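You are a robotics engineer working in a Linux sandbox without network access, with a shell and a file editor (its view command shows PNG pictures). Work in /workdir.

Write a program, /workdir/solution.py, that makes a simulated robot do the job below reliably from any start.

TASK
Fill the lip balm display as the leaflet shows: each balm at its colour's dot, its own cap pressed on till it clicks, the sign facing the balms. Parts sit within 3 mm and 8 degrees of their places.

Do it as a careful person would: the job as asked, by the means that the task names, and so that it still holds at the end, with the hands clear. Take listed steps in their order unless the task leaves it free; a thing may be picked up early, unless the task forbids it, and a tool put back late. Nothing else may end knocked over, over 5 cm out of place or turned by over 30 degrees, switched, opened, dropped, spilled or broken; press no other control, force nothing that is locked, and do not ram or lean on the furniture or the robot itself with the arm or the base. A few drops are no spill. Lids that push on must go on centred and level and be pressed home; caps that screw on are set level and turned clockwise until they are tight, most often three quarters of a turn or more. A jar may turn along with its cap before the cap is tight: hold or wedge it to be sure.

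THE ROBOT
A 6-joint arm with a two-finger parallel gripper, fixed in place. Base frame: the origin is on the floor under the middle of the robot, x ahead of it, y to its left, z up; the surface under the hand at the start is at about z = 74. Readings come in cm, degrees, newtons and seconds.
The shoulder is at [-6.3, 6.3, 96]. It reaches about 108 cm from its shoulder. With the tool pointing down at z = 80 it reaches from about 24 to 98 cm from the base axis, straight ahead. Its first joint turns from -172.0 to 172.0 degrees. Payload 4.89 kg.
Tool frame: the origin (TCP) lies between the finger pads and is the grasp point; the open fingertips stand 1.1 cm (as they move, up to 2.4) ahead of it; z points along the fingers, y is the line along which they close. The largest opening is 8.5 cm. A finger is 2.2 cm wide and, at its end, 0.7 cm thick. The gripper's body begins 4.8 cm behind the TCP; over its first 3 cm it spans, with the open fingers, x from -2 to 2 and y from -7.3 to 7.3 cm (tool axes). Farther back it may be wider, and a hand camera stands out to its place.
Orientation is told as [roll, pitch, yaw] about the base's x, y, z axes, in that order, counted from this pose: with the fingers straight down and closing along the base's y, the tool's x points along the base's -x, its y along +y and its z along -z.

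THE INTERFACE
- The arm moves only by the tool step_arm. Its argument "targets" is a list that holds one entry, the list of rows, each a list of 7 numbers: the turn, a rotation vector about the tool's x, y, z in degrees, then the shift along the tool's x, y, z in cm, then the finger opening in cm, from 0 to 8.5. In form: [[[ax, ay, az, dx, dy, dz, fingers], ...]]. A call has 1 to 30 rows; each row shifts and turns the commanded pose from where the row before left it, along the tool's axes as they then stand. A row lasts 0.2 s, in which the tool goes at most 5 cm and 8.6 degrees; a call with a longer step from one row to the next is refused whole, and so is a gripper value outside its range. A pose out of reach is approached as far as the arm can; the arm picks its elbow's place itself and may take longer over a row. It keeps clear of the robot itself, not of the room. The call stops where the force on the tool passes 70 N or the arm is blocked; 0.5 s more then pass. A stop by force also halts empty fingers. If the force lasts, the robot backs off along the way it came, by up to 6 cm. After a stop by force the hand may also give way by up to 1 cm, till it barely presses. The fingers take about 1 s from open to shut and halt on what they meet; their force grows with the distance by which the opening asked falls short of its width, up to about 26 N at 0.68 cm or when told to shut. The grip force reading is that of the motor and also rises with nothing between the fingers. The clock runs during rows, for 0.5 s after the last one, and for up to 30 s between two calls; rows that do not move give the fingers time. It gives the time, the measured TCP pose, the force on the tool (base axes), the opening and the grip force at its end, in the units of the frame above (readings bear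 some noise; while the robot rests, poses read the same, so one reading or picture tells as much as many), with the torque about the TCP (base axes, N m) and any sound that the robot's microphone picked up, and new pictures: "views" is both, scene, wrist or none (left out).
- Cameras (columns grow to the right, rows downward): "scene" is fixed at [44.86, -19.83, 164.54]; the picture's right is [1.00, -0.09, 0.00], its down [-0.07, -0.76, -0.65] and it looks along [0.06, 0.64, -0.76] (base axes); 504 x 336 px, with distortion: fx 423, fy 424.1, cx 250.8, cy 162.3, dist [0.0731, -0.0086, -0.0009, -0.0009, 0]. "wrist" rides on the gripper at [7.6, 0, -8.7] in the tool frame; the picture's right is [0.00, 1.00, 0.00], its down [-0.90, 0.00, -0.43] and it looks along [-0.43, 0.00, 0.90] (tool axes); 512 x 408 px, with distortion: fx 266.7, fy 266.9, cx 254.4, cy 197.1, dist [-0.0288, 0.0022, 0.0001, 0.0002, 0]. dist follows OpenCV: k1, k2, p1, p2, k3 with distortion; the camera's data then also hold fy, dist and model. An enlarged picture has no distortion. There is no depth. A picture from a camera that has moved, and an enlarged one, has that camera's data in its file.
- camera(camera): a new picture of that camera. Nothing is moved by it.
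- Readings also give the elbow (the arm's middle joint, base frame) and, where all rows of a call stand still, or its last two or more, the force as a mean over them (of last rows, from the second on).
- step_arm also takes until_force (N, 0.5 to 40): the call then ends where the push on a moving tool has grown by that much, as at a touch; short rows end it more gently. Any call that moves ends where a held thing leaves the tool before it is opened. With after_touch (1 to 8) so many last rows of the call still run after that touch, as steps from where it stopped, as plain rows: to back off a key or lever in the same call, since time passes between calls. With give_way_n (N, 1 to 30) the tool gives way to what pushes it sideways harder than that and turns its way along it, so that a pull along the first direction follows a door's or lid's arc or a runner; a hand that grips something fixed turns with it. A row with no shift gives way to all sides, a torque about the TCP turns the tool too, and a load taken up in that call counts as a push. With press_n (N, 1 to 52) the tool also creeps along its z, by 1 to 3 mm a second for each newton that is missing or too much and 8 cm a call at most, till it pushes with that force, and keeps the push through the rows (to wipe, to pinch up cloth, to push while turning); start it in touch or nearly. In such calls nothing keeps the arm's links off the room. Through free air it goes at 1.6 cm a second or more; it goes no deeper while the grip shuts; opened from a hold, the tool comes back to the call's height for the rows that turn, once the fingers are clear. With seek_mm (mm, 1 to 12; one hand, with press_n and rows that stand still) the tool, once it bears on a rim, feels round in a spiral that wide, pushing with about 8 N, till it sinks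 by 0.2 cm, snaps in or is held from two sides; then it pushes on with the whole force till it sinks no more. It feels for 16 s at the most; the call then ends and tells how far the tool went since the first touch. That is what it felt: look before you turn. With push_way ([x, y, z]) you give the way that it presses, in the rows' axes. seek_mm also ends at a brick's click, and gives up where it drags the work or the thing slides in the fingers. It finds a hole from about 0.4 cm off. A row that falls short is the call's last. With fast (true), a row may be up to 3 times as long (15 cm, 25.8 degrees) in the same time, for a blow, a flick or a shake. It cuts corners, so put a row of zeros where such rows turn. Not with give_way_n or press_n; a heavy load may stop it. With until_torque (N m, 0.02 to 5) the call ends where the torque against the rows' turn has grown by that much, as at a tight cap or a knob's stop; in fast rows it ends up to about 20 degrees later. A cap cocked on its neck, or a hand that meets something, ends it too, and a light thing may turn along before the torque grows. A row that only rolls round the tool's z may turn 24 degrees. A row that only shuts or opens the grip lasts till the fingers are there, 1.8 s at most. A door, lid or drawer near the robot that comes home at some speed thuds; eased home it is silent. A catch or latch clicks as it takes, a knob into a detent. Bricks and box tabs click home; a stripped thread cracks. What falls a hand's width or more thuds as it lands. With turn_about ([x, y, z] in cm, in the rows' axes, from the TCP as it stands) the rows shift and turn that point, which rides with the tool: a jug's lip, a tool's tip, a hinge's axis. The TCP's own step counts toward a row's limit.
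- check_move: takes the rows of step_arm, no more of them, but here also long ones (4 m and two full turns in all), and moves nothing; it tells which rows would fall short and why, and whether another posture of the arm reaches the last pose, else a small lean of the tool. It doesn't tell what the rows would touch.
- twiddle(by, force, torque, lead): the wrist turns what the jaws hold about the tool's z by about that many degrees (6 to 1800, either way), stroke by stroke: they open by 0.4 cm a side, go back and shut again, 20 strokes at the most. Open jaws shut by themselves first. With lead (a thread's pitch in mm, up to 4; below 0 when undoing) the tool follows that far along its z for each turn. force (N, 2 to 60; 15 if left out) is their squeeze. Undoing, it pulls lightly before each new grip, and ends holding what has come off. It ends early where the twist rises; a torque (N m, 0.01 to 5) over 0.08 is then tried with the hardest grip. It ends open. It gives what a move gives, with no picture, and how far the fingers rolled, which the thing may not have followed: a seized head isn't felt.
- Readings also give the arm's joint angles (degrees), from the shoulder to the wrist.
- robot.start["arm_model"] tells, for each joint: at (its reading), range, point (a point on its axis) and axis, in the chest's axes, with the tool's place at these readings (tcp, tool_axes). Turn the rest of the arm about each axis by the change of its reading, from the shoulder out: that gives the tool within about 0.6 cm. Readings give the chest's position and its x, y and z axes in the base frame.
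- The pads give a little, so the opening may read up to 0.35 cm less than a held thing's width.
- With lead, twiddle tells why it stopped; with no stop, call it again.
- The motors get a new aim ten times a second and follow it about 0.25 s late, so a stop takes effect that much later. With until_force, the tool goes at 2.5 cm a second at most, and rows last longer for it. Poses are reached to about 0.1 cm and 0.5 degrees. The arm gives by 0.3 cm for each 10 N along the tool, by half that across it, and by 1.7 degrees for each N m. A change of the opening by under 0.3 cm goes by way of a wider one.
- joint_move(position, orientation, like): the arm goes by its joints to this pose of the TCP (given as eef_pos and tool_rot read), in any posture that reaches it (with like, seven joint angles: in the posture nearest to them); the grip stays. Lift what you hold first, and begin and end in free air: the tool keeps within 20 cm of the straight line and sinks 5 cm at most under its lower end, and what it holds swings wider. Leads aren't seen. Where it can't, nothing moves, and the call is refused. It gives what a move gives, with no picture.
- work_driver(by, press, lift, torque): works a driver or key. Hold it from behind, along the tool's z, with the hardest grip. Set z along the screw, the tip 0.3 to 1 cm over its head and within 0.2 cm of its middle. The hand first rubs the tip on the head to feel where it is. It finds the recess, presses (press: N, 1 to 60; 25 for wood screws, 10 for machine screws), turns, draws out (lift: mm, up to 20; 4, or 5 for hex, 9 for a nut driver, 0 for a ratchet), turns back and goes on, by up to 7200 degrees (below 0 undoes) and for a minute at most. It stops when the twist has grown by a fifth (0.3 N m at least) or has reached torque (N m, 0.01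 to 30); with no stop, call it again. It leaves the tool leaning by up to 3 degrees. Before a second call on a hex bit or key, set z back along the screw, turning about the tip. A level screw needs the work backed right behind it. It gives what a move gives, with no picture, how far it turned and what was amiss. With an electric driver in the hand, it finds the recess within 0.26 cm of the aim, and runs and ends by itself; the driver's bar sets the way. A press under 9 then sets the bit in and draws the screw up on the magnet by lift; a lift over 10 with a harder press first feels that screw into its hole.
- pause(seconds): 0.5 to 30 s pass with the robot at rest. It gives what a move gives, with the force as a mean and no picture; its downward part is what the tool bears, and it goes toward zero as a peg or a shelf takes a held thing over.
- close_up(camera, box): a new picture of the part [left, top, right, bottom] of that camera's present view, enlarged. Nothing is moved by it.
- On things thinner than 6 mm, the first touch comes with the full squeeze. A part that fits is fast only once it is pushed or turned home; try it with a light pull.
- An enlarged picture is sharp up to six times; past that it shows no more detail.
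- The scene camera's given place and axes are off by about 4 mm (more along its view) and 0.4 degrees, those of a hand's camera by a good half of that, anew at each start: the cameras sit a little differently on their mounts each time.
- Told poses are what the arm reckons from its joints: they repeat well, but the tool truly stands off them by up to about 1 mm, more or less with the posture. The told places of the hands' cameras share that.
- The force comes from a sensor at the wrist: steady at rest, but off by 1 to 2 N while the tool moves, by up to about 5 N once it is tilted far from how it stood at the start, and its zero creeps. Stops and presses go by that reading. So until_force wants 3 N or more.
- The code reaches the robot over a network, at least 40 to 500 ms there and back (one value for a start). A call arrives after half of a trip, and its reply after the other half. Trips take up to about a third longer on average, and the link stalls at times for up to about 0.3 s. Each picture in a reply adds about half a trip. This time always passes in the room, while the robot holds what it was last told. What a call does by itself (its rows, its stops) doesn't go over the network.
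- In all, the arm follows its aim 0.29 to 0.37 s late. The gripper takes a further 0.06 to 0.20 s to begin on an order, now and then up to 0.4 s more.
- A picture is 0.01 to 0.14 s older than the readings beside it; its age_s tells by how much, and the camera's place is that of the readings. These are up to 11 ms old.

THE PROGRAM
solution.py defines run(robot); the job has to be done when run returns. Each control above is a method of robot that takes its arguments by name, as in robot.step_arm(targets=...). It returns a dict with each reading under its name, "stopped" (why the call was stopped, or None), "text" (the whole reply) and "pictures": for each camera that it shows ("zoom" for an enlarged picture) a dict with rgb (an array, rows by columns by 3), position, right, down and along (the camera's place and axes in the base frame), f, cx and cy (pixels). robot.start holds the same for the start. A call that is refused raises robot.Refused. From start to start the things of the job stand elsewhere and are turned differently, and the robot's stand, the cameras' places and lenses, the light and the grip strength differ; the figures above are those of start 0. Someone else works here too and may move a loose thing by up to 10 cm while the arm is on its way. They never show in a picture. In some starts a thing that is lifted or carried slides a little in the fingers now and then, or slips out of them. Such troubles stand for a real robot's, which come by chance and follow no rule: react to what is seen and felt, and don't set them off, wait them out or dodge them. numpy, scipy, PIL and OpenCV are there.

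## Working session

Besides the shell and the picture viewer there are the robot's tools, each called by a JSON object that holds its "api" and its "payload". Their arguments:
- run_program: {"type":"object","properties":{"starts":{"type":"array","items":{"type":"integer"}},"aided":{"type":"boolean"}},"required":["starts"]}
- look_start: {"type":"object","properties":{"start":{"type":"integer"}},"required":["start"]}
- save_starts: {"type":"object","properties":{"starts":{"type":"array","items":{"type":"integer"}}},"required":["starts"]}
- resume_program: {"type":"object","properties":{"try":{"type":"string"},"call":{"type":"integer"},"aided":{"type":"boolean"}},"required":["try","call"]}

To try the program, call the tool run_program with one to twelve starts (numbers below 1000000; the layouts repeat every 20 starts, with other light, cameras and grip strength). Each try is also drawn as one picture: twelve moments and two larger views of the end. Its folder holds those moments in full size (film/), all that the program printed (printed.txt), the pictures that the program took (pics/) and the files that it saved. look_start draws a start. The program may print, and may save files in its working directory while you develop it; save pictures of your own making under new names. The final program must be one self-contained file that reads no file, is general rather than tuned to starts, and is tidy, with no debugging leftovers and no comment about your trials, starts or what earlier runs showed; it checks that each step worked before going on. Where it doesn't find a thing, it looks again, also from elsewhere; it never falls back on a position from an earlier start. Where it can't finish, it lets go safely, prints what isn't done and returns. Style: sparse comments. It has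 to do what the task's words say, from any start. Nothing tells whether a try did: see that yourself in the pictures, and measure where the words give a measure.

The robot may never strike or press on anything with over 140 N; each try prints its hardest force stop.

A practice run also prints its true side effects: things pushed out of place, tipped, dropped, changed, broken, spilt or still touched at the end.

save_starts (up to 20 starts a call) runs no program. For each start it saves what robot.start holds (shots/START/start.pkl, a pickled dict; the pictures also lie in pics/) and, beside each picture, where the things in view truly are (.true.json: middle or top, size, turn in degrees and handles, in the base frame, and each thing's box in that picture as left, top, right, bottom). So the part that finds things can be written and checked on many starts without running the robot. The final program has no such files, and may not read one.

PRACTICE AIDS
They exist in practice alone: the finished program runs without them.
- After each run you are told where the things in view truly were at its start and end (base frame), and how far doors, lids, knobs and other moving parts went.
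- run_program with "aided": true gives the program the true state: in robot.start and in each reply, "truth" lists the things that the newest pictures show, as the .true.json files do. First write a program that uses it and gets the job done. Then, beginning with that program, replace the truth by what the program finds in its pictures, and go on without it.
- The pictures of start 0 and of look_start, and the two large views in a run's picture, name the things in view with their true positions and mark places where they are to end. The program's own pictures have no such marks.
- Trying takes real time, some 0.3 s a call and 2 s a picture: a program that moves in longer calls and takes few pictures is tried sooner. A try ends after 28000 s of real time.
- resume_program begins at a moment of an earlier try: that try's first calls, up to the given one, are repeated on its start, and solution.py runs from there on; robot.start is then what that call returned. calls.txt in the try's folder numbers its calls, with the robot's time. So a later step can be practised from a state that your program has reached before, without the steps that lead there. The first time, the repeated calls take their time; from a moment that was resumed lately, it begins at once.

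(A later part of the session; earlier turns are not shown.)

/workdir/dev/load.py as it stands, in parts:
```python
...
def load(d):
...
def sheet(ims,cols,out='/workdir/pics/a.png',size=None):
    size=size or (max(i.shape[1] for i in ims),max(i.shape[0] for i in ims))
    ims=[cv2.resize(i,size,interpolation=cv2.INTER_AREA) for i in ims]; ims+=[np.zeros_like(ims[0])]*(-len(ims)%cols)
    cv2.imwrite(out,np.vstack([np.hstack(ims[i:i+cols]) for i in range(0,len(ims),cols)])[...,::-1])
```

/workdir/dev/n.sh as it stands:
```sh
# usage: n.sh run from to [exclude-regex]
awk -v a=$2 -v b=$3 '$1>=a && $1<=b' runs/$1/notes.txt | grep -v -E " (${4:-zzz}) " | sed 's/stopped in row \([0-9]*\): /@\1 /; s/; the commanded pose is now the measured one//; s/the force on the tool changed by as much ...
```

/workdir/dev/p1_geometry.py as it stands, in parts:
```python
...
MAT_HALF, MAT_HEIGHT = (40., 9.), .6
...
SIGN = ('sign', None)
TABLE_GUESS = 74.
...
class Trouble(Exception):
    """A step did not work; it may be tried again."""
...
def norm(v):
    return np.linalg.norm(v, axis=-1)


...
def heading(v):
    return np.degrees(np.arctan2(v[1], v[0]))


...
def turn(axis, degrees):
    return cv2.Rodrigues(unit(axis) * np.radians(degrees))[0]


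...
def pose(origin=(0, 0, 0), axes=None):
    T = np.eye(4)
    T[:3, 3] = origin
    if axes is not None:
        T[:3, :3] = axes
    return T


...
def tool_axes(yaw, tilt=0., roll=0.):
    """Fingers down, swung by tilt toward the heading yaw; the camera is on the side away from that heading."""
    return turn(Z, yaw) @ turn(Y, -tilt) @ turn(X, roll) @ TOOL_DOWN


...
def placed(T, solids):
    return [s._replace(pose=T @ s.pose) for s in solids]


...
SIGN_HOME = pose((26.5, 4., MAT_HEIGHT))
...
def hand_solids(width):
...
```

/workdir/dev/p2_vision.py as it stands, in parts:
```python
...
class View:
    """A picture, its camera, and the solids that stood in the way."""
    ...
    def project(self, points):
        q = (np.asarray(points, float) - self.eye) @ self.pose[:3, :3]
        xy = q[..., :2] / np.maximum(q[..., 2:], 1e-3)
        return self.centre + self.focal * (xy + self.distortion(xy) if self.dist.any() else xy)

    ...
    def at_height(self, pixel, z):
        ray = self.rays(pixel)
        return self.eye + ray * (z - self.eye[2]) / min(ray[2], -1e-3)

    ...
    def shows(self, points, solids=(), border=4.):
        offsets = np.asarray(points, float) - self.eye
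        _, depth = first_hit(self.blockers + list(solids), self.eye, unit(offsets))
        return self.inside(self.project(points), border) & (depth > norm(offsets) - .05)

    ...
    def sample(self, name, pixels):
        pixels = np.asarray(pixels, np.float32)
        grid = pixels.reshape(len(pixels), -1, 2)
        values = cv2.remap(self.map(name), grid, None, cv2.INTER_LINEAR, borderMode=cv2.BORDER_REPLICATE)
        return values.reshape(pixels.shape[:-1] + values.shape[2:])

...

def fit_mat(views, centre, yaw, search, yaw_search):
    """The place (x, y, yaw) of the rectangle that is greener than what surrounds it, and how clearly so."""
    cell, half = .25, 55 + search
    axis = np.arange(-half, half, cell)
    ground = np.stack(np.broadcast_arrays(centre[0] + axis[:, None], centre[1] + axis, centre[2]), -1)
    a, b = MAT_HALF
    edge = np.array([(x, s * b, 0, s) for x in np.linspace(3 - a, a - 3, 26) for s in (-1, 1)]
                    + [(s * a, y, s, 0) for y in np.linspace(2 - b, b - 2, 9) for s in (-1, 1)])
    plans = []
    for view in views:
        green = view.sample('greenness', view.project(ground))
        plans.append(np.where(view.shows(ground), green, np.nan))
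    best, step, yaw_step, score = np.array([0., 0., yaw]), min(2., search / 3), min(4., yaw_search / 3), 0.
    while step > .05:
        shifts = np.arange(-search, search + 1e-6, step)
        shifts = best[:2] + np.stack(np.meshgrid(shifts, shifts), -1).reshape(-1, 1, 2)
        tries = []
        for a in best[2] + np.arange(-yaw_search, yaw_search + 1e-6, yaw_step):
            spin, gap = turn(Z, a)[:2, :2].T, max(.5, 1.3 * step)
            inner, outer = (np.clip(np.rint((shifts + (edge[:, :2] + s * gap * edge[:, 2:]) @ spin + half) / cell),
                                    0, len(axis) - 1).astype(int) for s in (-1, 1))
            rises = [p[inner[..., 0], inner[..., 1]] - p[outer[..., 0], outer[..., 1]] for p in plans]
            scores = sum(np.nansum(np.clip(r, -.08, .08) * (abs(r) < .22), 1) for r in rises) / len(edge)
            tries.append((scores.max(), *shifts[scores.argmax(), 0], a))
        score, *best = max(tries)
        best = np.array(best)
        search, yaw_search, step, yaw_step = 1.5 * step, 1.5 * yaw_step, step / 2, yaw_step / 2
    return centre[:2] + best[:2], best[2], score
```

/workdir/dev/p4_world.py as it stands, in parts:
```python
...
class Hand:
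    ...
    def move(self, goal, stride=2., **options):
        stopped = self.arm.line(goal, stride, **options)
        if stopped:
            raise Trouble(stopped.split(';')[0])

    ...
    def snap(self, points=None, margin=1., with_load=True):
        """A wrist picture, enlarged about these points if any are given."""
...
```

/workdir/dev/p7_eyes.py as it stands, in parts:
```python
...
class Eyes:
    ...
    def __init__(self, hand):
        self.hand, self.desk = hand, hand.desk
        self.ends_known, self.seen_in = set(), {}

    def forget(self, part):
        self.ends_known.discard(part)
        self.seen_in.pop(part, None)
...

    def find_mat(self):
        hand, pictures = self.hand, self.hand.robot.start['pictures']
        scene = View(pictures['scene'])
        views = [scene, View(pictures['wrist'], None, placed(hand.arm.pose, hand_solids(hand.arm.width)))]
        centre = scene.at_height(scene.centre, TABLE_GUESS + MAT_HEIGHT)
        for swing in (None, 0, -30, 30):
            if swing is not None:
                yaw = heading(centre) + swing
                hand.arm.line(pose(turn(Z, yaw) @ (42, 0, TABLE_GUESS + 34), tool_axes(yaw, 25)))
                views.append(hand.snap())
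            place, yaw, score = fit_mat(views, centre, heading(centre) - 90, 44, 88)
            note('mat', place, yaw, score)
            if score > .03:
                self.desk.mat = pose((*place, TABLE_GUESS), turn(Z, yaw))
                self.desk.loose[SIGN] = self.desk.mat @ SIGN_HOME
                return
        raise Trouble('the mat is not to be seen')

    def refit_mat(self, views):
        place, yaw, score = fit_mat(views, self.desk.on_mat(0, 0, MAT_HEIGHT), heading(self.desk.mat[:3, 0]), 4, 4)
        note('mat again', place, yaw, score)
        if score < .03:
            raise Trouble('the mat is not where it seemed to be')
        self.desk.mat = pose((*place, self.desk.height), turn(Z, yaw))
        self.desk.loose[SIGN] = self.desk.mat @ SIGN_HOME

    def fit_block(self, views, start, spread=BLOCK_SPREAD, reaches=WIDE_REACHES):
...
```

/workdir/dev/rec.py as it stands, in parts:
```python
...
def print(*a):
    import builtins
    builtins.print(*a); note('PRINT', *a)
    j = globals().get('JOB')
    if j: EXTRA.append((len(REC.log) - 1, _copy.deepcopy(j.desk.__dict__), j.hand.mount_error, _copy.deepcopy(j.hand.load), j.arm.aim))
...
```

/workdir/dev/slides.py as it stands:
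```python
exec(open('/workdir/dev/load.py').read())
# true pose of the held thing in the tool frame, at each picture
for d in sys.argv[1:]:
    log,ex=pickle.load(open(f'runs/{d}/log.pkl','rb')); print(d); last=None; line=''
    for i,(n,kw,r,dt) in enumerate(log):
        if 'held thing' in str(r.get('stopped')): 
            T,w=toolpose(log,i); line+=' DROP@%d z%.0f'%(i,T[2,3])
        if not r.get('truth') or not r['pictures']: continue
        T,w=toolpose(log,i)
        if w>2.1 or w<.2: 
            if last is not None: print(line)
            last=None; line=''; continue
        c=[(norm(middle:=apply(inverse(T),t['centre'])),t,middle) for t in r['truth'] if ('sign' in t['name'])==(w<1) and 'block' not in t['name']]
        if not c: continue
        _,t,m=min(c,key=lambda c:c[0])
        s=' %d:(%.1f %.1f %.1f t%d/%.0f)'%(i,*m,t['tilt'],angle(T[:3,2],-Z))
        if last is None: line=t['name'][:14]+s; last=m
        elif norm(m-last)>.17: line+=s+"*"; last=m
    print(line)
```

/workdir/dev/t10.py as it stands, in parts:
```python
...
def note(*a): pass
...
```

View /workdir/pics/a.png

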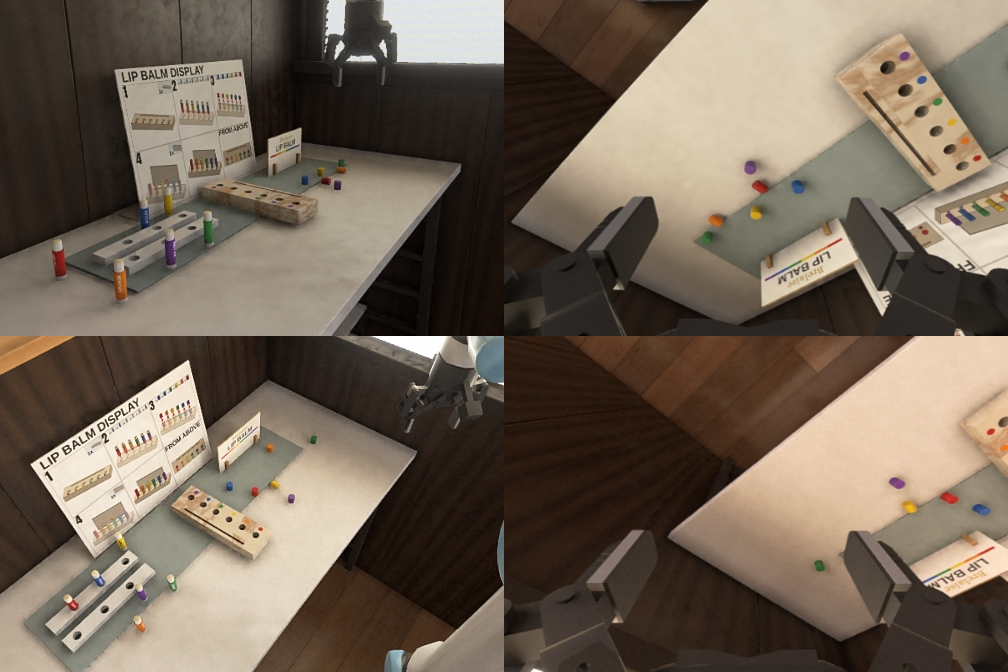

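```bash
cd /workdir && python3 - <<'EOF'
p='dev/p2_vision.py'; s=open(p).read()
a=s.index("def fit_mat(")
s=s[:a]+'''def fit_mat(views, centre, yaw, search, yaw_search):
    """The place and yaw of the rectangle that is greener and darker than its surround, and how clearly so (0 to 1)."""
    cell, half = .25, 55 + search
    axis = np.arange(-half, half, cell)
    ground = np.stack(np.broadcast_arrays(centre[0] + axis[:, None], centre[1] + axis, centre[2]), -1)
    a, b = MAT_HALF
    edge = np.array([(x, s * b, 0, s) for x in np.linspace(3 - a, a - 3, 26) for s in (-1, 1)]
                    + [(s * a, y, s, 0) for y in np.linspace(2 - b, b - 2, 9) for s in (-1, 1)])
    plans = []
    for view in views:
        looks = np.stack([view.sample(name, view.project(ground)) for name in ('greenness', 'dark')], -1)
        plans.append(np.where(view.shows(ground)[..., None], looks, np.nan))
    best, step, yaw_step, score = np.array([0., 0., yaw]), min(2., search / 3), min(4., yaw_search / 3), 0.
    while step > .05:
        shifts = np.arange(-search, search + 1e-6, step)
        shifts = best[:2] + np.stack(np.meshgrid(shifts, shifts), -1).reshape(-1, 1, 2)
        tries = []
        for a in best[2] + np.arange(-yaw_search, yaw_search + 1e-6, yaw_step):
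            spin, gap, scores = turn(Z, a)[:2, :2].T, max(.5, 1.3 * step), 0
            inner, outer = (np.clip(np.rint((shifts + (edge[:, :2] + s * gap * edge[:, 2:]) @ spin + half) / cell),
                                    0, len(axis) - 1).astype(int) for s in (-1, 1))
            for plan in plans:
                greener, darker = (plan[inner[..., 0], inner[..., 1]] - plan[outer[..., 0], outer[..., 1]]).T
                clear = np.clip(np.minimum(greener / .08, darker / .2), -.3, 1) * (greener < .25) * (darker < 1.1)
                scores = scores + np.nansum(clear, 0) / len(edge)
            tries.append((scores.max(), *shifts[scores.argmax(), 0], a))
        score, *best = max(tries)
        best = np.array(best)
        search, yaw_search, step, yaw_step = 1.5 * step, 1.5 * yaw_step, step / 2, yaw_step / 2
    return centre[:2] + best[:2], best[2], score
'''
s=s.replace(", and how clearly so (0 to 1).",", and how clearly so.")
open(p,'w').write(s)
EOF
cat > dev/t_mat2.py <<'EOF'
exec(open('/workdir/dev/load.py').read())
np.set_printoptions(precision=1,suppress=True,linewidth=200)
def true_mat(st):
    TR={t['name']:t for f in glob.glob(f'shots/{st}/pics/000_*.true.json') for t in json.load(open(f))['things']}
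    return np.array(TR['header sign']['centre'][:2])-[21.55,-15.9]
for st in range(int(sys.argv[1]),int(sys.argv[2])):
    s=pickle.load(open(f'shots/{st}/start.pkl','rb')); p=s['pictures']; a=s['tool_rot']; T=pose(s['eef_pos'],tool_axes(a[2],-a[1],a[0]))
    scene=View(p['scene']); views=[scene,View(p['wrist'],None,placed(T,hand_solids(8.5)))]
    c=scene.at_height(scene.centre,83); c[2]=74.6; m=true_mat(st); t0=time.time()
    place,yaw,score=fit_mat(views,c,heading(c)-90,40,88); dt=time.time()-t0
    false=max(fit_mat(views,np.r_[m+o,74.6],-45,10,40)[2] for o in ((-22,-22),(0,-33),(22,22),(-33,0)))
    print(st,'c-m',c[:2]-m,'err',place-m,'%.1f %.2f false %.2f'%(yaw+45,score,false),'BAD' if norm(place-m)>3 else '', '%.0fs'%dt if st%30==0 else '')
EOF
(python3 dev/t_mat2.py 0 30 & python3 dev/t_mat2.py 30 60; wait) | sort -n | paste - -
```

```text
0 c-m [-5.7 -4.8] err [0.2 0.4] 0.7 0.53 false 0.07  4s	1 c-m [-13.1 -14.3] err [-0.1 -0.2] 0.1 0.42 false 0.11  
2 c-m [-6.9 -9.2] err [-0.3  0.7] -0.2 0.82 false 0.14  	3 c-m [-0.9 -4.8] err [-0.7 -0.3] 0.4 0.46 false 0.05  
4 c-m [-5.7 -4.5] err [0.4 0.2] 0.3 0.31 false 0.15  	5 c-m [-8.  -3.6] err [-0.3 -0.2] 0.5 0.49 false 0.04  
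6 c-m [-9.3 -8.5] err [-0.2  0.3] -0.1 0.69 false 0.02  	7 c-m [-3.1 -7.4] err [-1.   0.7] -0.0 0.49 false 0.10  
8 c-m [-4.1 -6.2] err [-0.8  0.5] -0.5 0.49 false 0.08  	9 c-m [-7.3 -4.1] err [-0.9  0.7] -0.2 0.46 false 0.12  
10 c-m [ -5.5 -10.5] err [-0.7  0.7] 0.0 0.69 false 0.23  	11 c-m [ -4.6 -11.1] err [-1.   1.3] 0.2 0.48 false 0.04  
12 c-m [ 6.9 -2.8] err [-0.4  1. ] 0.3 0.57 false 0.11  	13 c-m [-10.7  -9.6] err [-0.7 -0.1] -0.3 0.52 false 0.03  
14 c-m [-13.1 -13.3] err [-0.8 -0.8] 0.4 0.71 false 0.05  	15 c-m [ -1.  -12.4] err [-0.4 -0.3] 0.3 0.72 false 0.30  
16 c-m [-5.  -3.3] err [-0.2  0.5] 0.9 0.40 false 0.13  	17 c-m [-9.1 -3.9] err [-0.3 -0.7] 0.3 0.61 false 0.07  
18 c-m [ -4.8 -10.6] err [ 0.1 -0.1] 0.4 0.54 false 0.28  	19 c-m [-5.5 -0.6] err [0.7 0.7] 0.1 0.44 false 0.04  
20 c-m [-6.3 -3.2] err [-0.8  0.5] -0.8 0.54 false 0.14  	21 c-m [-6.3 -4.9] err [ 0.1 -0.6] -0.1 0.33 false 0.11  
22 c-m [-4.5 -8.8] err [ 0.1 -0. ] 0.4 0.60 false 0.20  	23 c-m [ -1.3 -10.4] err [ 1.4 -0.8] 0.5 0.32 false 0.04  
24 c-m [-10.5  -5.9] err [-0.1 -0.4] 0.4 0.66 false 0.22  	25 c-m [ 4.3 -2.7] err [0.5 0. ] -2.1 0.27 false 0.10  
26 c-m [-7.3 -9. ] err [ 0.1 -0.1] -0.0 0.81 false 0.08  	27 c-m [ -0.1 -16. ] err [1.2 0.5] 0.1 0.48 false 0.03  
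28 c-m [-9.2 -9.2] err [-1.5 -0.4] -0.7 0.34 false 0.04  	29 c-m [-6.2 -7.7] err [-0.7  1. ] 0.5 0.64 false 0.04  
30 c-m [-6.1 -9.8] err [-0.1 -0.4] 0.1 0.82 false 0.22  4s	31 c-m [-3.4 -3.6] err [0.4 1. ] 1.1 0.50 false 0.08  
32 c-m [ -6.1 -14.4] err [ 1.2 -0.5] 1.0 0.55 false 0.28  	33 c-m [19.2  0.3] err [0.1 0.5] 1.0 0.45 false 0.04  
34 c-m [ -5.6 -15.4] err [-0.1  0.1] 0.5 0.72 false 0.02  	35 c-m [-3.8 -8.4] err [ 0.2 -0.4] -0.5 0.68 false 0.16  
36 c-m [-3.  -3.7] err [-0.9  0. ] 0.3 0.64 false 0.05  	37 c-m [-14.8  -3.6] err [-1.   0.6] -0.5 0.42 false 0.16  
38 c-m [ -4.6 -10.5] err [1.9 0.6] 0.2 0.42 false 0.22  	39 c-m [-5.8 -0.6] err [-0.2 -0. ] -0.2 0.72 false 0.06  
40 c-m [-2.5 -3.9] err [0.5 0.4] 0.4 0.35 false 0.10  	41 c-m [ -7.5 -12.2] err [-0.6  0.6] 0.2 0.50 false 0.14  
42 c-m [ -6. -11.] err [-0.9 -0.4] -0.4 0.73 false 0.08  	43 c-m [ -6.9 -11.9] err [-0.4  0.6] -0.5 0.46 false 0.09  
44 c-m [-10.5  -7.8] err [-0.1  0.6] 0.6 0.63 false 0.29  	45 c-m [ 4.1 -2.4] err [-0.2 -0.7] 1.3 0.36 false 0.04  
46 c-m [-7.2 -2.1] err [-0.6  0.3] -0.1 0.68 false 0.03  	47 c-m [ 0.3 -7.3] err [-0.7 -0.3] 0.5 0.69 false 0.08  
48 c-m [-7.3 -8.8] err [-0.3 -0.2] -0.6 0.36 false 0.08  	49 c-m [-15.9  -4.6] err [-0.6  0.7] -0.2 0.67 false 0.02  
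50 c-m [ 0.9 -7.7] err [-0.2 -0.1] 0.1 0.87 false 0.26  	51 c-m [-1.8 -5.4] err [-0.4  0.1] -0.5 0.36 false 0.09  
52 c-m [-1.8 -7.1] err [ 1.3 -1.5] -0.0 0.45 false 0.03  	53 c-m [-7.9 -2. ] err [-0.1  0.1] 0.0 0.71 false 0.04  
54 c-m [-14.  -13.3] err [0.8 0.9] 0.6 0.43 false 0.03  	55 c-m [-11.7  -9.4] err [-0.4  0.2] 0.3 0.62 false 0.14  
56 c-m [-3.2 -5.3] err [ 0.4 -0.3] -0.4 0.52 false 0.08  	57 c-m [-5.9 -8.6] err [1.4 0.3] 0.2 0.37 false 0.12  
58 c-m [ -8.7 -13.7] err [-0.4  0.3] -0.1 0.66 false 0.32  	59 c-m [-9.3 -6.9] err [ 0.4 -0.5] -0.1 0.71 false 0.01  
```

```bash
cd /workdir && python3 - <<'EOF'
p='dev/p7_eyes.py'; s=open(p).read()
a=s.index("    def find_mat(self)"); b=s.index("    def refit_mat")
s=s[:a]+'''    def find_mat(self):
        """Finds the mat, and confirms it from near the robot before the hand goes over the desk."""
        hand, views = self.hand, list(self.first_views)
        centre = np.r_[views[0].at_height(views[0].centre, TABLE_GUESS + 9)[:2], TABLE_GUESS + MAT_HEIGHT]
        for by in (0, -25, 25):
            facing = heading(centre) + by
            hand.move(pose(turn(Z, facing) @ (42, 0, TABLE_GUESS + 31), tool_axes(facing, 32)), 4.)
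            views.append(hand.snap())
            place, yaw, score = fit_mat(views, centre, heading(centre) - 90, 40, 88)
            note('mat', place, yaw, score, fit_mat(views[2:], np.r_[place, centre[2]], yaw, 3, 3)[2])
            if fit_mat(views[2:], np.r_[place, centre[2]], yaw, 3, 3)[2] > .2:
                self.place_mat(place, yaw, TABLE_GUESS)
                return
        raise Trouble('the mat is not to be seen')

    def place_mat(self, place, yaw, height):
        self.desk.mat = pose((*place, height), turn(Z, yaw))
        self.desk.loose[SIGN] = self.desk.mat @ SIGN_HOME

'''+s[b:]
s=s.replace('''        if score < .03:
            raise Trouble('the mat is not where it seemed to be')
        self.desk.mat = pose((*place, self.desk.height), turn(Z, yaw))
        self.desk.loose[SIGN] = self.desk.mat @ SIGN_HOME
''','''        if score < .3:
            raise Trouble('the mat is not where it seemed to be')
        self.place_mat(place, yaw, self.desk.height)
''')
s=s.replace('''        self.ends_known, self.seen_in = set(), {}
''','''        self.ends_known, self.seen_in = set(), {}
        pictures, fingers = hand.robot.start['pictures'], placed(hand.arm.pose, hand_solids(hand.arm.width))
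        self.first_views = View(pictures['scene']), View(pictures['wrist'], None, fingers)
''')
open(p,'w').write(s)
EOF
for r in 22 26 34; do echo == $r; n=$(grep -n "grasp (sign" runs/009_start$r/notes.txt | head -1 | cut -d: -f1); tail -n +$((n-1)) runs/009_start$r/notes.txt | grep -v -E "fitted \((balm|cap)" | cut -c1-230; done
```

```text
== 22
367 t703 sign 2 1.00 406 1.00 [81.95 34.40 79.66]
367 t703 grasp (sign None) [-45.02 -0.01 -0.07] 2.00
372 t716 feel False [0.01 -0.03 0.07] [0.50 -0.20 0.40]
373 t717 gripped 0.39 [0.84 0.18 0.22]
374 t717 load 1.00 34 0.00 [-0.05 -0.04 0.00] [0.04 -0.01 -0.04]
379 t728 load 0.91 34 0.00 [0.02 -0.01 -0.31] [0.03 0.12 0.08]
380 t728 block 0.83 155 [-0.00 -0.02 0.05]
380 t728 line up 0.46 0.07 -0.08 -0.42
382 t731 feel False [0.10 0.02 -0.01] [0.70 0.20 -0.20]
383 t736 feel False [0.06 0.04 0.11] [1.00 0.20 0.50]
384 t740 feel True [0.04 0.05 -0.31] [0.30 0.00 0.70]
384 t740 seated -0.39 [0.30 0.00 0.70] ()
391 t752 block 0.99 359 [-0.00 -0.01 -0.04]
391 t752 sign 2 0.95 296 0.00 [55.85 42.48 81.37]
391 t752 PRINT setback: the sign is not where it was
396 t763 block 0.99 356 [0.01 0.00 -0.00]
396 t763 sign 2 0.96 296 0.00 [55.87 42.48 81.36]
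396 t763 PRINT setback: the sign is not where it was
401 t773 block 1.00 381 [-0.03 -0.01 -0.03]
401 t773 sign 2 0.98 296 0.00 [55.86 42.47 81.33]
401 t773 PRINT setback: the sign is not where it was
406 t783 block 0.99 357 [0.01 0.02 0.05]
406 t783 sign 2 0.99 296 0.00 [55.85 42.51 81.39]
406 t783 PRINT setback: the sign is not where it was
411 t793 block 0.99 366 [-0.02 -0.02 -0.01]
411 t793 sign 2 0.98 296 0.00 [55.83 42.48 81.39]
411 t793 PRINT setback: the sign is not where it was
413 t798 PRINT the job is not done, or could not be checked
413 t798 PRINT WALL 1105 s, calls 414 (1006 s), pictures 99 (131 s)
== 26
360 t771 sign 2 1.00 406 0.88 [78.53 23.81 79.65]
360 t771 grasp (sign None) [-45.06 -0.09 -0.12] 2.00
365 t786 feel False [0.01 0.06 0.14] [-0.60 -0.30 -0.40]
366 t787 gripped 0.42 [-0.65 -0.28 -0.46]
367 t787 load 1.00 34 0.00 [0.02 0.06 0.00] [-0.07 0.01 0.03]
372 t805 load 1.00 34 0.00 [0.01 -0.10 -0.09] [0.27 0.05 0.14]
373 t805 block 0.94 127 [-0.03 0.03 0.01]
373 t805 line up 0.19 -0.03 -0.08 -0.24
375 t810 feel False [0.01 0.00 0.08] [-0.30 -0.30 -0.80]
376 t815 feel False [-0.02 0.08 0.12] [-0.50 -0.30 -0.60]
377 t818 feel True [-0.05 0.10 -0.59] [-0.60 -0.30 0.00]
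377 t818 seated -0.11 [-0.60 -0.30 0.00] ()
385 t839 block 0.97 369 [-0.00 -0.03 0.02]
385 t839 sign 2 0.68 288 0.01 [37.47 31.07 80.57]
385 t839 PRINT setback: the sign is not where it was
392 t865 block 0.98 366 [0.01 0.00 0.01]
392 t865 sign 2 0.50 284 0.23 [37.48 31.01 80.27]
392 t865 PRINT setback: the sign is not where it was
399 t892 block 0.99 361 [-0.01 -0.00 0.02]
399 t892 sign 2 0.97 288 0.63 [37.50 31.11 80.28]
399 t892 fitted (sign None) 1 0.08 [-0.04 -0.07 0.03] 0.09
400 t896 PRINT the display is filled
400 t896 PRINT WALL 1159 s, calls 401 (1061 s), pictures 97 (157 s)
== 34
341 t749 sign 2 1.00 402 0.99 [75.01 41.47 79.68]
341 t749 grasp (sign None) [-45.06 -0.02 0.17] 2.00
346 t764 feel False [0.08 0.05 0.08] [0.50 0.00 0.70]
347 t766 gripped 0.41 [0.40 0.14 0.49]
348 t766 load 1.00 34 0.00 [-0.03 0.05 0.00] [-0.06 -0.00 -0.14]
353 t781 load 0.97 34 0.00 [0.01 -0.03 -0.25] [0.09 0.06 0.12]
354 t781 block 0.97 115 [-0.01 -0.01 0.02]
354 t781 line up 0.29 -0.07 -0.06 -0.45
356 t786 feel False [0.10 0.05 0.17] [0.10 0.10 -0.30]
357 t791 feel True [0.15 0.12 -0.48] [-0.10 -0.20 0.50]
358 t793 feel True [0.11 0.06 -1.83] [-0.10 0.20 0.10]
358 t793 seated 1.14 [-0.10 0.20 0.10] ()
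359 t796 PRINT setback: the sign does not go home
362 t799 load 1.00 34 0.01 [-0.02 -0.01 -0.18] [0.05 -0.12 0.02]
363 t799 block 0.98 113 [0.01 -0.03 0.01]
363 t799 line up 0.28 -0.06 0.03 -0.22
365 t804 feel False [0.04 -0.02 0.00] [0.40 -0.20 -0.10]
366 t809 feel True [0.04 0.03 -0.51] [-0.10 -0.50 0.50]
367 t811 feel True [0.04 -0.02 -1.79] [0.20 -0.30 -0.50]
367 t811 seated 1.09 [0.20 -0.30 -0.50] ()
374 t825 block 0.97 377 [0.01 0.03 0.03]
374 t825 sign 2 0.95 288 0.98 [42.32 56.40 80.90]
374 t825 fitted (sign None) 1 0.04 [-0.01 -0.01 0.03] 0.17
375 t829 PRINT the display is filled
375 t829 PRINT WALL 1119 s, calls 376 (1031 s), pictures 89 (146 s)
```

```bash
cd /workdir && python3 dev/slides.py 009_start{20,21,22,23,26,27,29,31,34} | grep -E '\*|DROP|start|header' | cut -c1-200; grep -h -E " load .* 34 " runs/009_*/notes.txt | cut -c1-100; python3 - <<'EOF'
exec(open('/workdir/dev/load.py').read())
ims=[]
for r,idx in ((22,(388,391)),(26,(382,385)),(34,(348,353))):
    log,ex=load(f'runs/009_start{r}')
    for i in idx:
        while not log[i][2]['pictures']: i-=1
        im=list(log[i][2]['pictures'].values())[0]['rgb'].copy(); cv2.putText(im,f'{r}:{i}',(5,20),0,.7,(0,255,255),2); ims.append(im)
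sheet(ims,2,size=(560,446))
EOF
```

```text
009_start20
green balm cap 265:(-0.1 0.0 1.9 t0/7) DROP@268 z89
header sign 460:(-0.1 -0.0 5.0 t0/0) 475:(3.8 -0.2 12.0 t2/15)* 477:(3.9 0.1 11.9 t2/15)*
009_start21
header sign 322:(0.1 0.0 5.1 t0/0) 340:(3.8 0.9 11.7 t3/15)* 342:(3.9 0.2 11.8 t3/15)*
009_start22
header sign 374:(-0.1 -0.0 5.0 t0/0) 389:(3.7 -0.1 12.1 t3/15)* 391:(3.8 0.1 12.2 t3/15)* 394:(3.7 -0.1 12.0 t3/15)* 396:(3.8 0.1 12.2 t3/15)* 399:(3.7 -0.1 12.0 t3/15)* 401:(3.8 0.1 12.1 t3/15)* 404:
009_start23
header sign 394:(0.1 -0.0 5.0 t0/0) 409:(3.8 -0.1 12.1 t0/15)* 411:(3.9 0.0 12.1 t0/15)*
009_start26
purple lip bal 125:(0.1 -0.0 1.8 t0/0) DROP@126 z84
header sign 367:(0.0 0.0 4.9 t0/0) 382:(3.8 -0.1 12.0 t0/15)* 385:(3.8 0.1 12.0 t0/15)* 389:(3.7 -0.1 12.1 t0/15)*
009_start27
header sign 358:(-0.1 -0.0 4.9 t0/0) 363:(-0.2 -0.0 5.5 t1/1)* 376:(3.9 -0.2 12.0 t0/15)* 378:(3.9 0.2 12.0 t0/15)*
009_start29
green balm cap 244:(-0.0 0.0 1.7 t0/0) 249:(0.0 0.0 1.5 t3/3)*
purple balm ca 313:(0.1 0.0 1.6 t0/0) DROP@316 z88
header sign 455:(0.1 0.0 4.8 t0/0) 470:(3.9 -0.0 12.1 t2/15)* 472:(3.7 0.2 11.9 t2/15)*
009_start31
header sign 414:(-0.1 0.0 5.1 t0/0) 429:(4.0 -0.2 12.2 t3/15)* 431:(3.9 0.1 12.1 t3/15)*
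009_start34
header sign 348:(0.1 0.0 5.0 t0/0) 372:(3.9 -0.1 12.0 t0/15)* 374:(3.9 0.2 12.1 t0/15)*
460 t843 load 1.00 34 0.00 [-0.02 0.01 0.00] [-0.01 -0.00 -0.21]
465 t856 load 1.00 34 0.01 [0.01 0.01 -0.21] [-0.02 0.10 0.03]
322 t574 load 1.00 34 0.00 [0.06 0.03 0.00] [-0.03 0.01 -0.12]
328 t592 load 0.94 34 -0.00 [-0.02 0.03 0.44] [-0.08 -0.13 -0.08]
374 t717 load 1.00 34 0.00 [-0.05 -0.04 0.00] [0.04 -0.01 -0.04]
379 t728 load 0.91 34 0.00 [0.02 -0.01 -0.31] [0.03 0.12 0.08]
394 t719 load 1.00 34 0.00 [-0.02 0.10 0.00] [-0.11 -0.00 -0.14]
399 t733 load 1.00 34 0.00 [0.01 -0.07 -0.04] [0.20 0.05 0.17]
367 t787 load 1.00 34 0.00 [0.02 0.06 0.00] [-0.07 0.01 0.03]
372 t805 load 1.00 34 0.00 [0.01 -0.10 -0.09] [0.27 0.05 0.14]
358 t637 load 0.97 34 0.00 [-0.01 -0.03 0.00] [0.03 -0.00 0.13]
363 t650 load 1.00 34 0.01 [0.02 0.05 -0.82] [-0.13 0.12 -0.03]
366 t652 load 1.00 34 0.00 [-0.00 -0.02 0.07] [0.06 0.00 0.08]
455 t890 load 0.97 34 0.00 [-0.01 0.03 0.00] [-0.03 0.00 -0.13]
460 t904 load 1.00 34 0.00 [0.01 -0.04 -0.23] [0.12 0.08 0.00]
414 t778 load 1.00 34 0.00 [0.02 -0.01 0.00] [0.01 0.00 -0.04]
419 t791 load 1.00 34 0.00 [-0.00 0.02 0.13] [-0.05 -0.03 -0.06]
348 t766 load 1.00 34 0.00 [-0.03 0.05 0.00] [-0.06 -0.00 -0.14]
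353 t781 load 0.97 34 0.00 [0.01 -0.03 -0.25] [0.09 0.06 0.12]
362 t799 load 1.00 34 0.01 [-0.02 -0.01 -0.18] [0.05 -0.12 0.02]
```

View /workdir/pics/a.png

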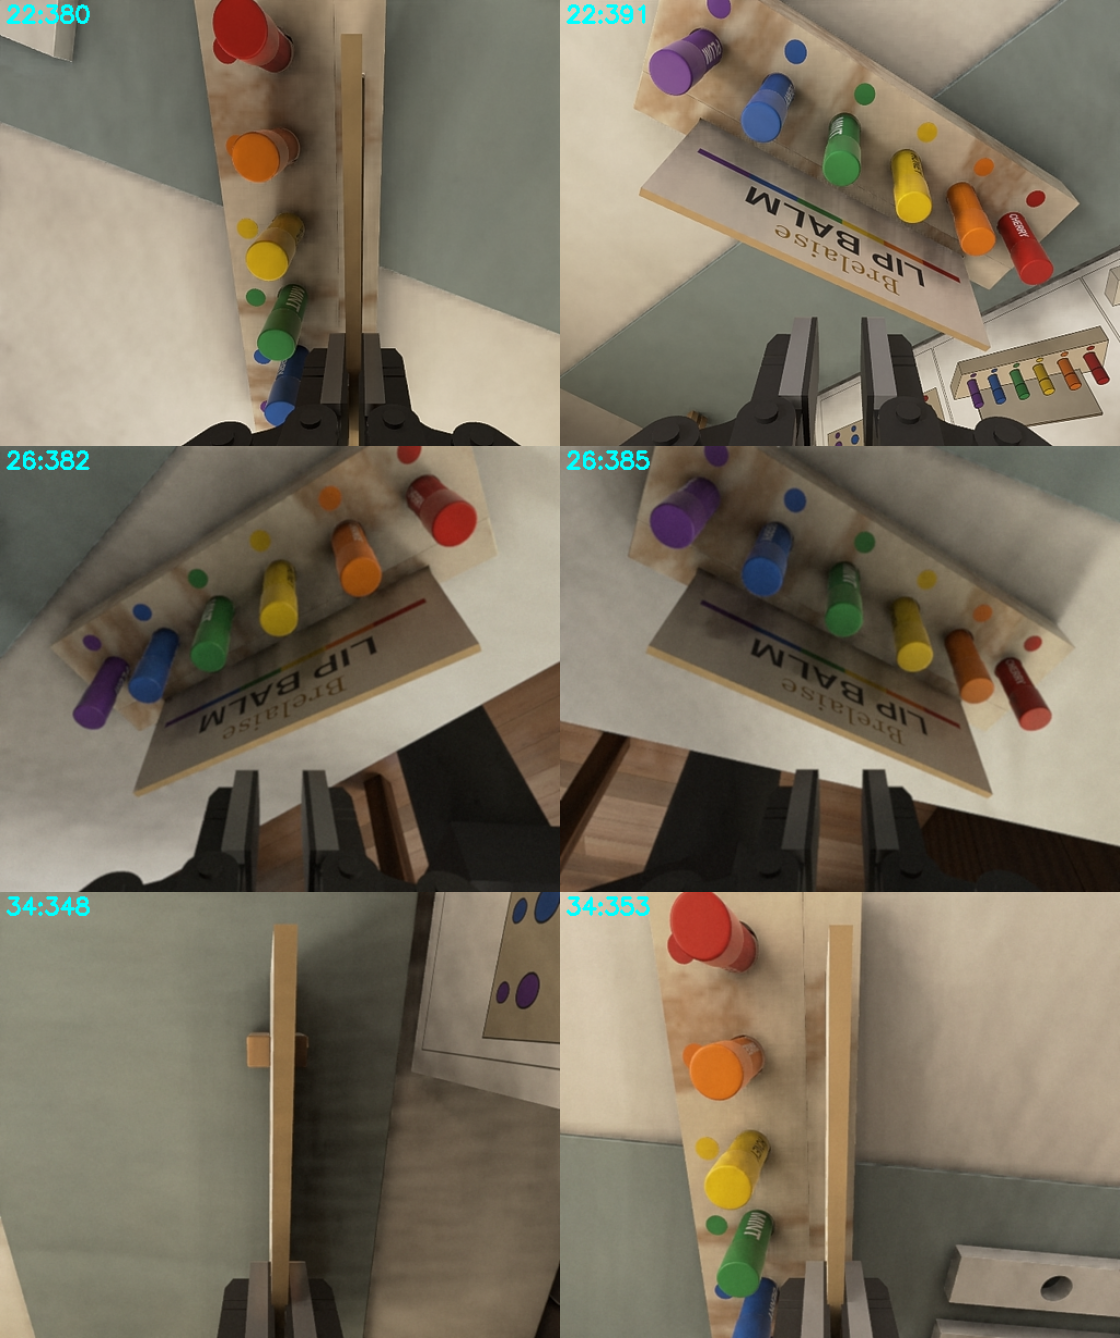

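```bash
cd /workdir && python3 - <<'EOF'
exec(open('/workdir/dev/load.py').read())
np.set_printoptions(precision=2,suppress=True,linewidth=200)
log,ex=pickle.load(open('runs/009_start34/log.pkl','rb'))
for i in list(range(346,372)):
    n,kw,r,dt=log[i]
    if 'eef_pos' in r: print(i,'t%.1f'%r['t'],r['eef_pos'],r['tool_rot'],r['force'],r['wrist_torque'],r['width'],kw.get('until_force'),len(kw['targets'][0]),str(r['stopped'])[:40],r.get('heard'))
    else: print(i,[(t['name'],t['centre'],t['yaw'],t['tilt']) for t in r.get('truth',[]) if 'sign' in t['name'] or 'block' in t['name']])
print(log[357][2]['text'][:600])
print([ (t['name'],t['centre'],t['yaw'],t['tilt'],t['size']) for t in log[374][2]['truth'] if 'sign' in t['name'] or 'block' in t['name']])
EOF
```

```text
346 t763.7 [74.92, 41.41, 84.59] [0.4, -0.1, -44.8] [0.5, 0.0, 0.7] [0.03, 0.07, -0.01] 2.0 4 6 None None
347 t765.7 [74.92, 41.42, 84.6] [0.4, -0.1, -44.9] [0.6, 0.2, 0.5] [0.0, 0.06, -0.02] 0.41 None 1 None None
348 [('marble display block', [44.5, 54.6, 76.1], 51.0, 0), ('header sign', [74.9, 41.5, 79.6], -45.0, 0)]
349 t768.9 [74.89, 41.4, 89.1] [0.4, -0.1, -44.8] [0.2, -0.2, -0.9] [0.05, 0.02, -0.02] 0.41 None 7 None None
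350 t772.4 [65.71, 32.17, 95.88] [0.4, -0.1, -44.9] [0.2, 0.3, -0.3] [-0.04, 0.04, 0.0] 0.41 None 8 None None
351 t777.0 [42.08, 56.35, 95.9] [-0.5, -0.4, 50.5] [0.2, -0.2, -0.6] [0.06, 0.02, -0.01] 0.41 None 17 None None
352 t781.3 [42.18, 56.33, 88.53] [-0.5, -0.4, 50.5] [-0.1, 0.1, 0.1] [0.02, -0.02, 0.0] 0.41 6 16 None None
353 [('marble display block', [44.5, 54.6, 76.1], 51.0, 0), ('header sign', [42.2, 56.3, 83.5], 51.0, 1)]
354 [('marble display block', [44.5, 54.6, 76.1], 51.0, 0), ('header sign', [42.2, 56.3, 83.6], 51.0, 1)]
355 t784.6 [42.16, 56.47, 88.64] [-0.5, -0.4, 51.0] [0.2, 0.0, 0.0] [0.02, 0.04, 0.0] 0.41 None 2 None None
356 t786.3 [42.16, 56.48, 88.2] [-0.5, -0.5, 51.0] [0.1, 0.1, -0.3] [0.01, 0.01, -0.01] 0.41 5 3 None None
357 t791.0 [42.13, 56.41, 87.25] [-0.6, -0.9, 51.0] [-0.1, -0.2, 0.5] [-0.01, 0.05, 0.0] 0.41 8 21 stopped in row 18: the force on the tool None
358 t792.8 [42.18, 56.46, 87.3] [-0.4, -0.4, 50.9] [-0.1, 0.2, 0.1] [-0.03, -0.03, -0.04] 0.41 5 24 stopped in row 4: the force on the tool  None
359 t795.5 [42.2, 56.53, 90.27] [-0.4, -0.4, 50.9] [0.0, -0.2, -1.1] [0.06, 0.0, -0.01] 0.41 None 8 None None
360 t797.3 [42.2, 56.55, 93.26] [-0.4, -0.4, 50.9] [0.0, -0.3, -1.1] [0.06, 0.02, -0.03] 0.41 None 3 None None
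361 t798.9 [42.15, 56.38, 88.95] [-0.4, -0.4, 50.9] [0.3, 0.0, -0.3] [0.02, 0.06, 0.0] 0.41 None 2 None None
362 [('marble display block', [44.5, 54.6, 76.1], 51.0, 0), ('header sign', [42.2, 56.4, 84.0], 51.0, 1)]
363 [('marble display block', [44.5, 54.6, 76.1], 51.0, 0), ('header sign', [42.2, 56.4, 84.0], 51.0, 1)]
364 t802.1 [42.22, 56.48, 88.96] [-0.4, -0.4, 50.9] [0.1, -0.4, -0.2] [0.07, 0.04, 0.01] 0.41 None 2 None None
365 t803.8 [42.2, 56.48, 88.4] [-0.4, -0.4, 50.9] [0.4, -0.2, -0.1] [0.03, 0.05, -0.02] 0.41 5 3 None None
366 t808.8 [42.21, 56.43, 87.31] [-0.4, -0.8, 50.9] [-0.1, -0.5, 0.5] [0.05, 0.06, -0.02] 0.41 8 21 stopped in row 20: the force on the tool None
367 t810.7 [42.22, 56.47, 87.29] [-0.6, -0.3, 50.9] [0.2, -0.3, -0.5] [0.05, 0.04, -0.03] 0.41 5 24 stopped in row 5: the force on the tool  None
368 t812.3 [42.22, 56.47, 87.32] [-0.6, -0.4, 50.9] [0.0, -0.4, -0.5] [0.06, 0.03, -0.01] 0.41 None 2 None None
369 t814.5 [42.22, 56.47, 87.32] [-0.6, -0.4, 50.9] [0.2, -0.1, 0.0] [0.02, 0.05, -0.03] 1.27 None 1 None None
370 t817.2 [42.19, 56.46, 92.28] [-0.6, -0.4, 50.9] [0.1, 0.2, -0.3] [-0.02, 0.04, -0.04] 1.27 None 8 None None
371 t820.9 [43.59, 53.02, 94.32] [0.1, -15.2, 110.4] [-0.2, 0.3, -0.1] [-0.04, -0.01, -0.03] 1.27 None 12 None None
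t: 791.0
eef_pos: [42.13, 56.41, 87.25]
tool_rot: [-0.6, -0.9, 51.0]
force: [-0.1, -0.2, 0.5]
wrist_torque: [-0.01, 0.05, 0.0]
width: 0.41
gripper_force: 41.1
joint angles: [46.0, 31.4, 0.0, 90.9, 123.3, 90.5, -5.0]
elbow: [20.9, 16.39, 132.31]
joints allow a turn about the tool's z of: [180.0, -170.0]
chest position: [0.0, 0.0, 95.99]
chest axes: [[1.0, 0.0, 0.0], [0.0, 1.0, 0.0], [0.0, 0.0, 1.0]]
stopped in row 18: the force on the tool changed by as much as was asked; the commanded pose now lies on the row's line, as far along as the tool got
[('marble display block', [44.5, 54.6, 76.1], 51.0, 0, [25.0, 8.0, 3.0]), ('header sign', [42.2, 56.4, 80.8], 51.0, 0, [18.0, 0.4, 10.0])]
```

```bash
cd /workdir && grep -n PRINT runs/009_start29/notes.txt | head -3; sh dev/n.sh 009_start29 286 345 'block' ; grep -h -A3 "line up" runs/009_start{21,23}/notes.txt | grep feel | awk '{print $4,$7}' | tr -d ']' | paste - - | tail -22 | paste - - - -
```

```text
176:294 t568 PRINT setback: the purple cap is not between the fingers
185:316 t615 PRINT setback: stopped in row 13: the held thing left the tool
283:473 t932 PRINT the display is filled
289 t557 ends ((0.03 True))
289 t557 examined (cap purple) True False [74.84 17.60 75.58] [-0.00 0.00 1.00]
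292 t565 feel False [0.03 0.01 0.13] [-0.10 0.10 0.30]
293 t566 gripped 0.00 [0.06 0.21 0.42]
294 t568 PRINT setback: the purple cap is not between the fingers
303 t586 survey 4 ()
304 t589 grasp (cap purple) [-105.00 -0.00 0.00] 3.30
308 t597 ends ((0.05 True))
308 t597 examined (cap purple) True False [82.82 13.23 75.61] [-0.00 0.00 1.00]
311 t605 feel False [0.04 -0.02 0.16] [0.20 0.10 0.60]
312 t607 gripped 1.71 [0.18 0.12 0.54]
313 t607 load 0.00 22 0.00 [0.00 0.00 0.00] [0.00 0.00 0.00]
316 t615 PRINT setback: @13 the held thing left the tool
325 t631 survey 4 ()
326 t636 grasp (cap purple) [15.00 -0.00 0.00] 3.30
330 t642 ends ((1.66 True))
330 t642 examined (cap purple) True True [66.63 24.78 75.57] [0.00 -0.00 -1.00]
330 t642 grasp (cap purple) [15.00 45.00 -0.00] 3.30
332 t646 ends ((1.65 False) (1.38 False))
332 t646 examined (cap purple) True False [66.60 24.79 75.65] [0.00 0.00 -1.00]
335 t654 feel False [-0.12 0.20 -0.04] [1.30 -0.90 0.40]
336 t656 gripped 1.71 [1.39 -1.22 0.50]
337 t656 load 0.70 30 0.00 [-0.00 0.01 -0.02] [-0.01 -0.17 -0.00]
340 t665 rest [30.00 -45.53 0.00]
341 t667 feel False [-0.02 0.12 -0.07] [0.00 2.30 1.30]
342 t672 feel True [-0.15 0.04 -0.70] [0.00 2.00 1.70]
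False 0.18	True -1.26	False -0.03	True -1.42	False -0.07	False 0.01	True -0.42	False -0.06
False 0.01	True -0.49	False -0.06	False -0.06	True -0.69	False 0.04	False 0.10	True -0.62
False -0.07	False -0.09	True -0.74	False 0.04	False 0.16	True -0.61	False -0.04	False -0.13
False -0.75	False -0.13	False -0.17	True -1.38	False 0.13	False 0.21	True -1.17	False 0.15
False 0.15	True -1.10	False 0.06	False 0.06	True -1.05	False 0.06	False 0.13	True -1.26
False 0.17	False 0.21	True -0.51			
```

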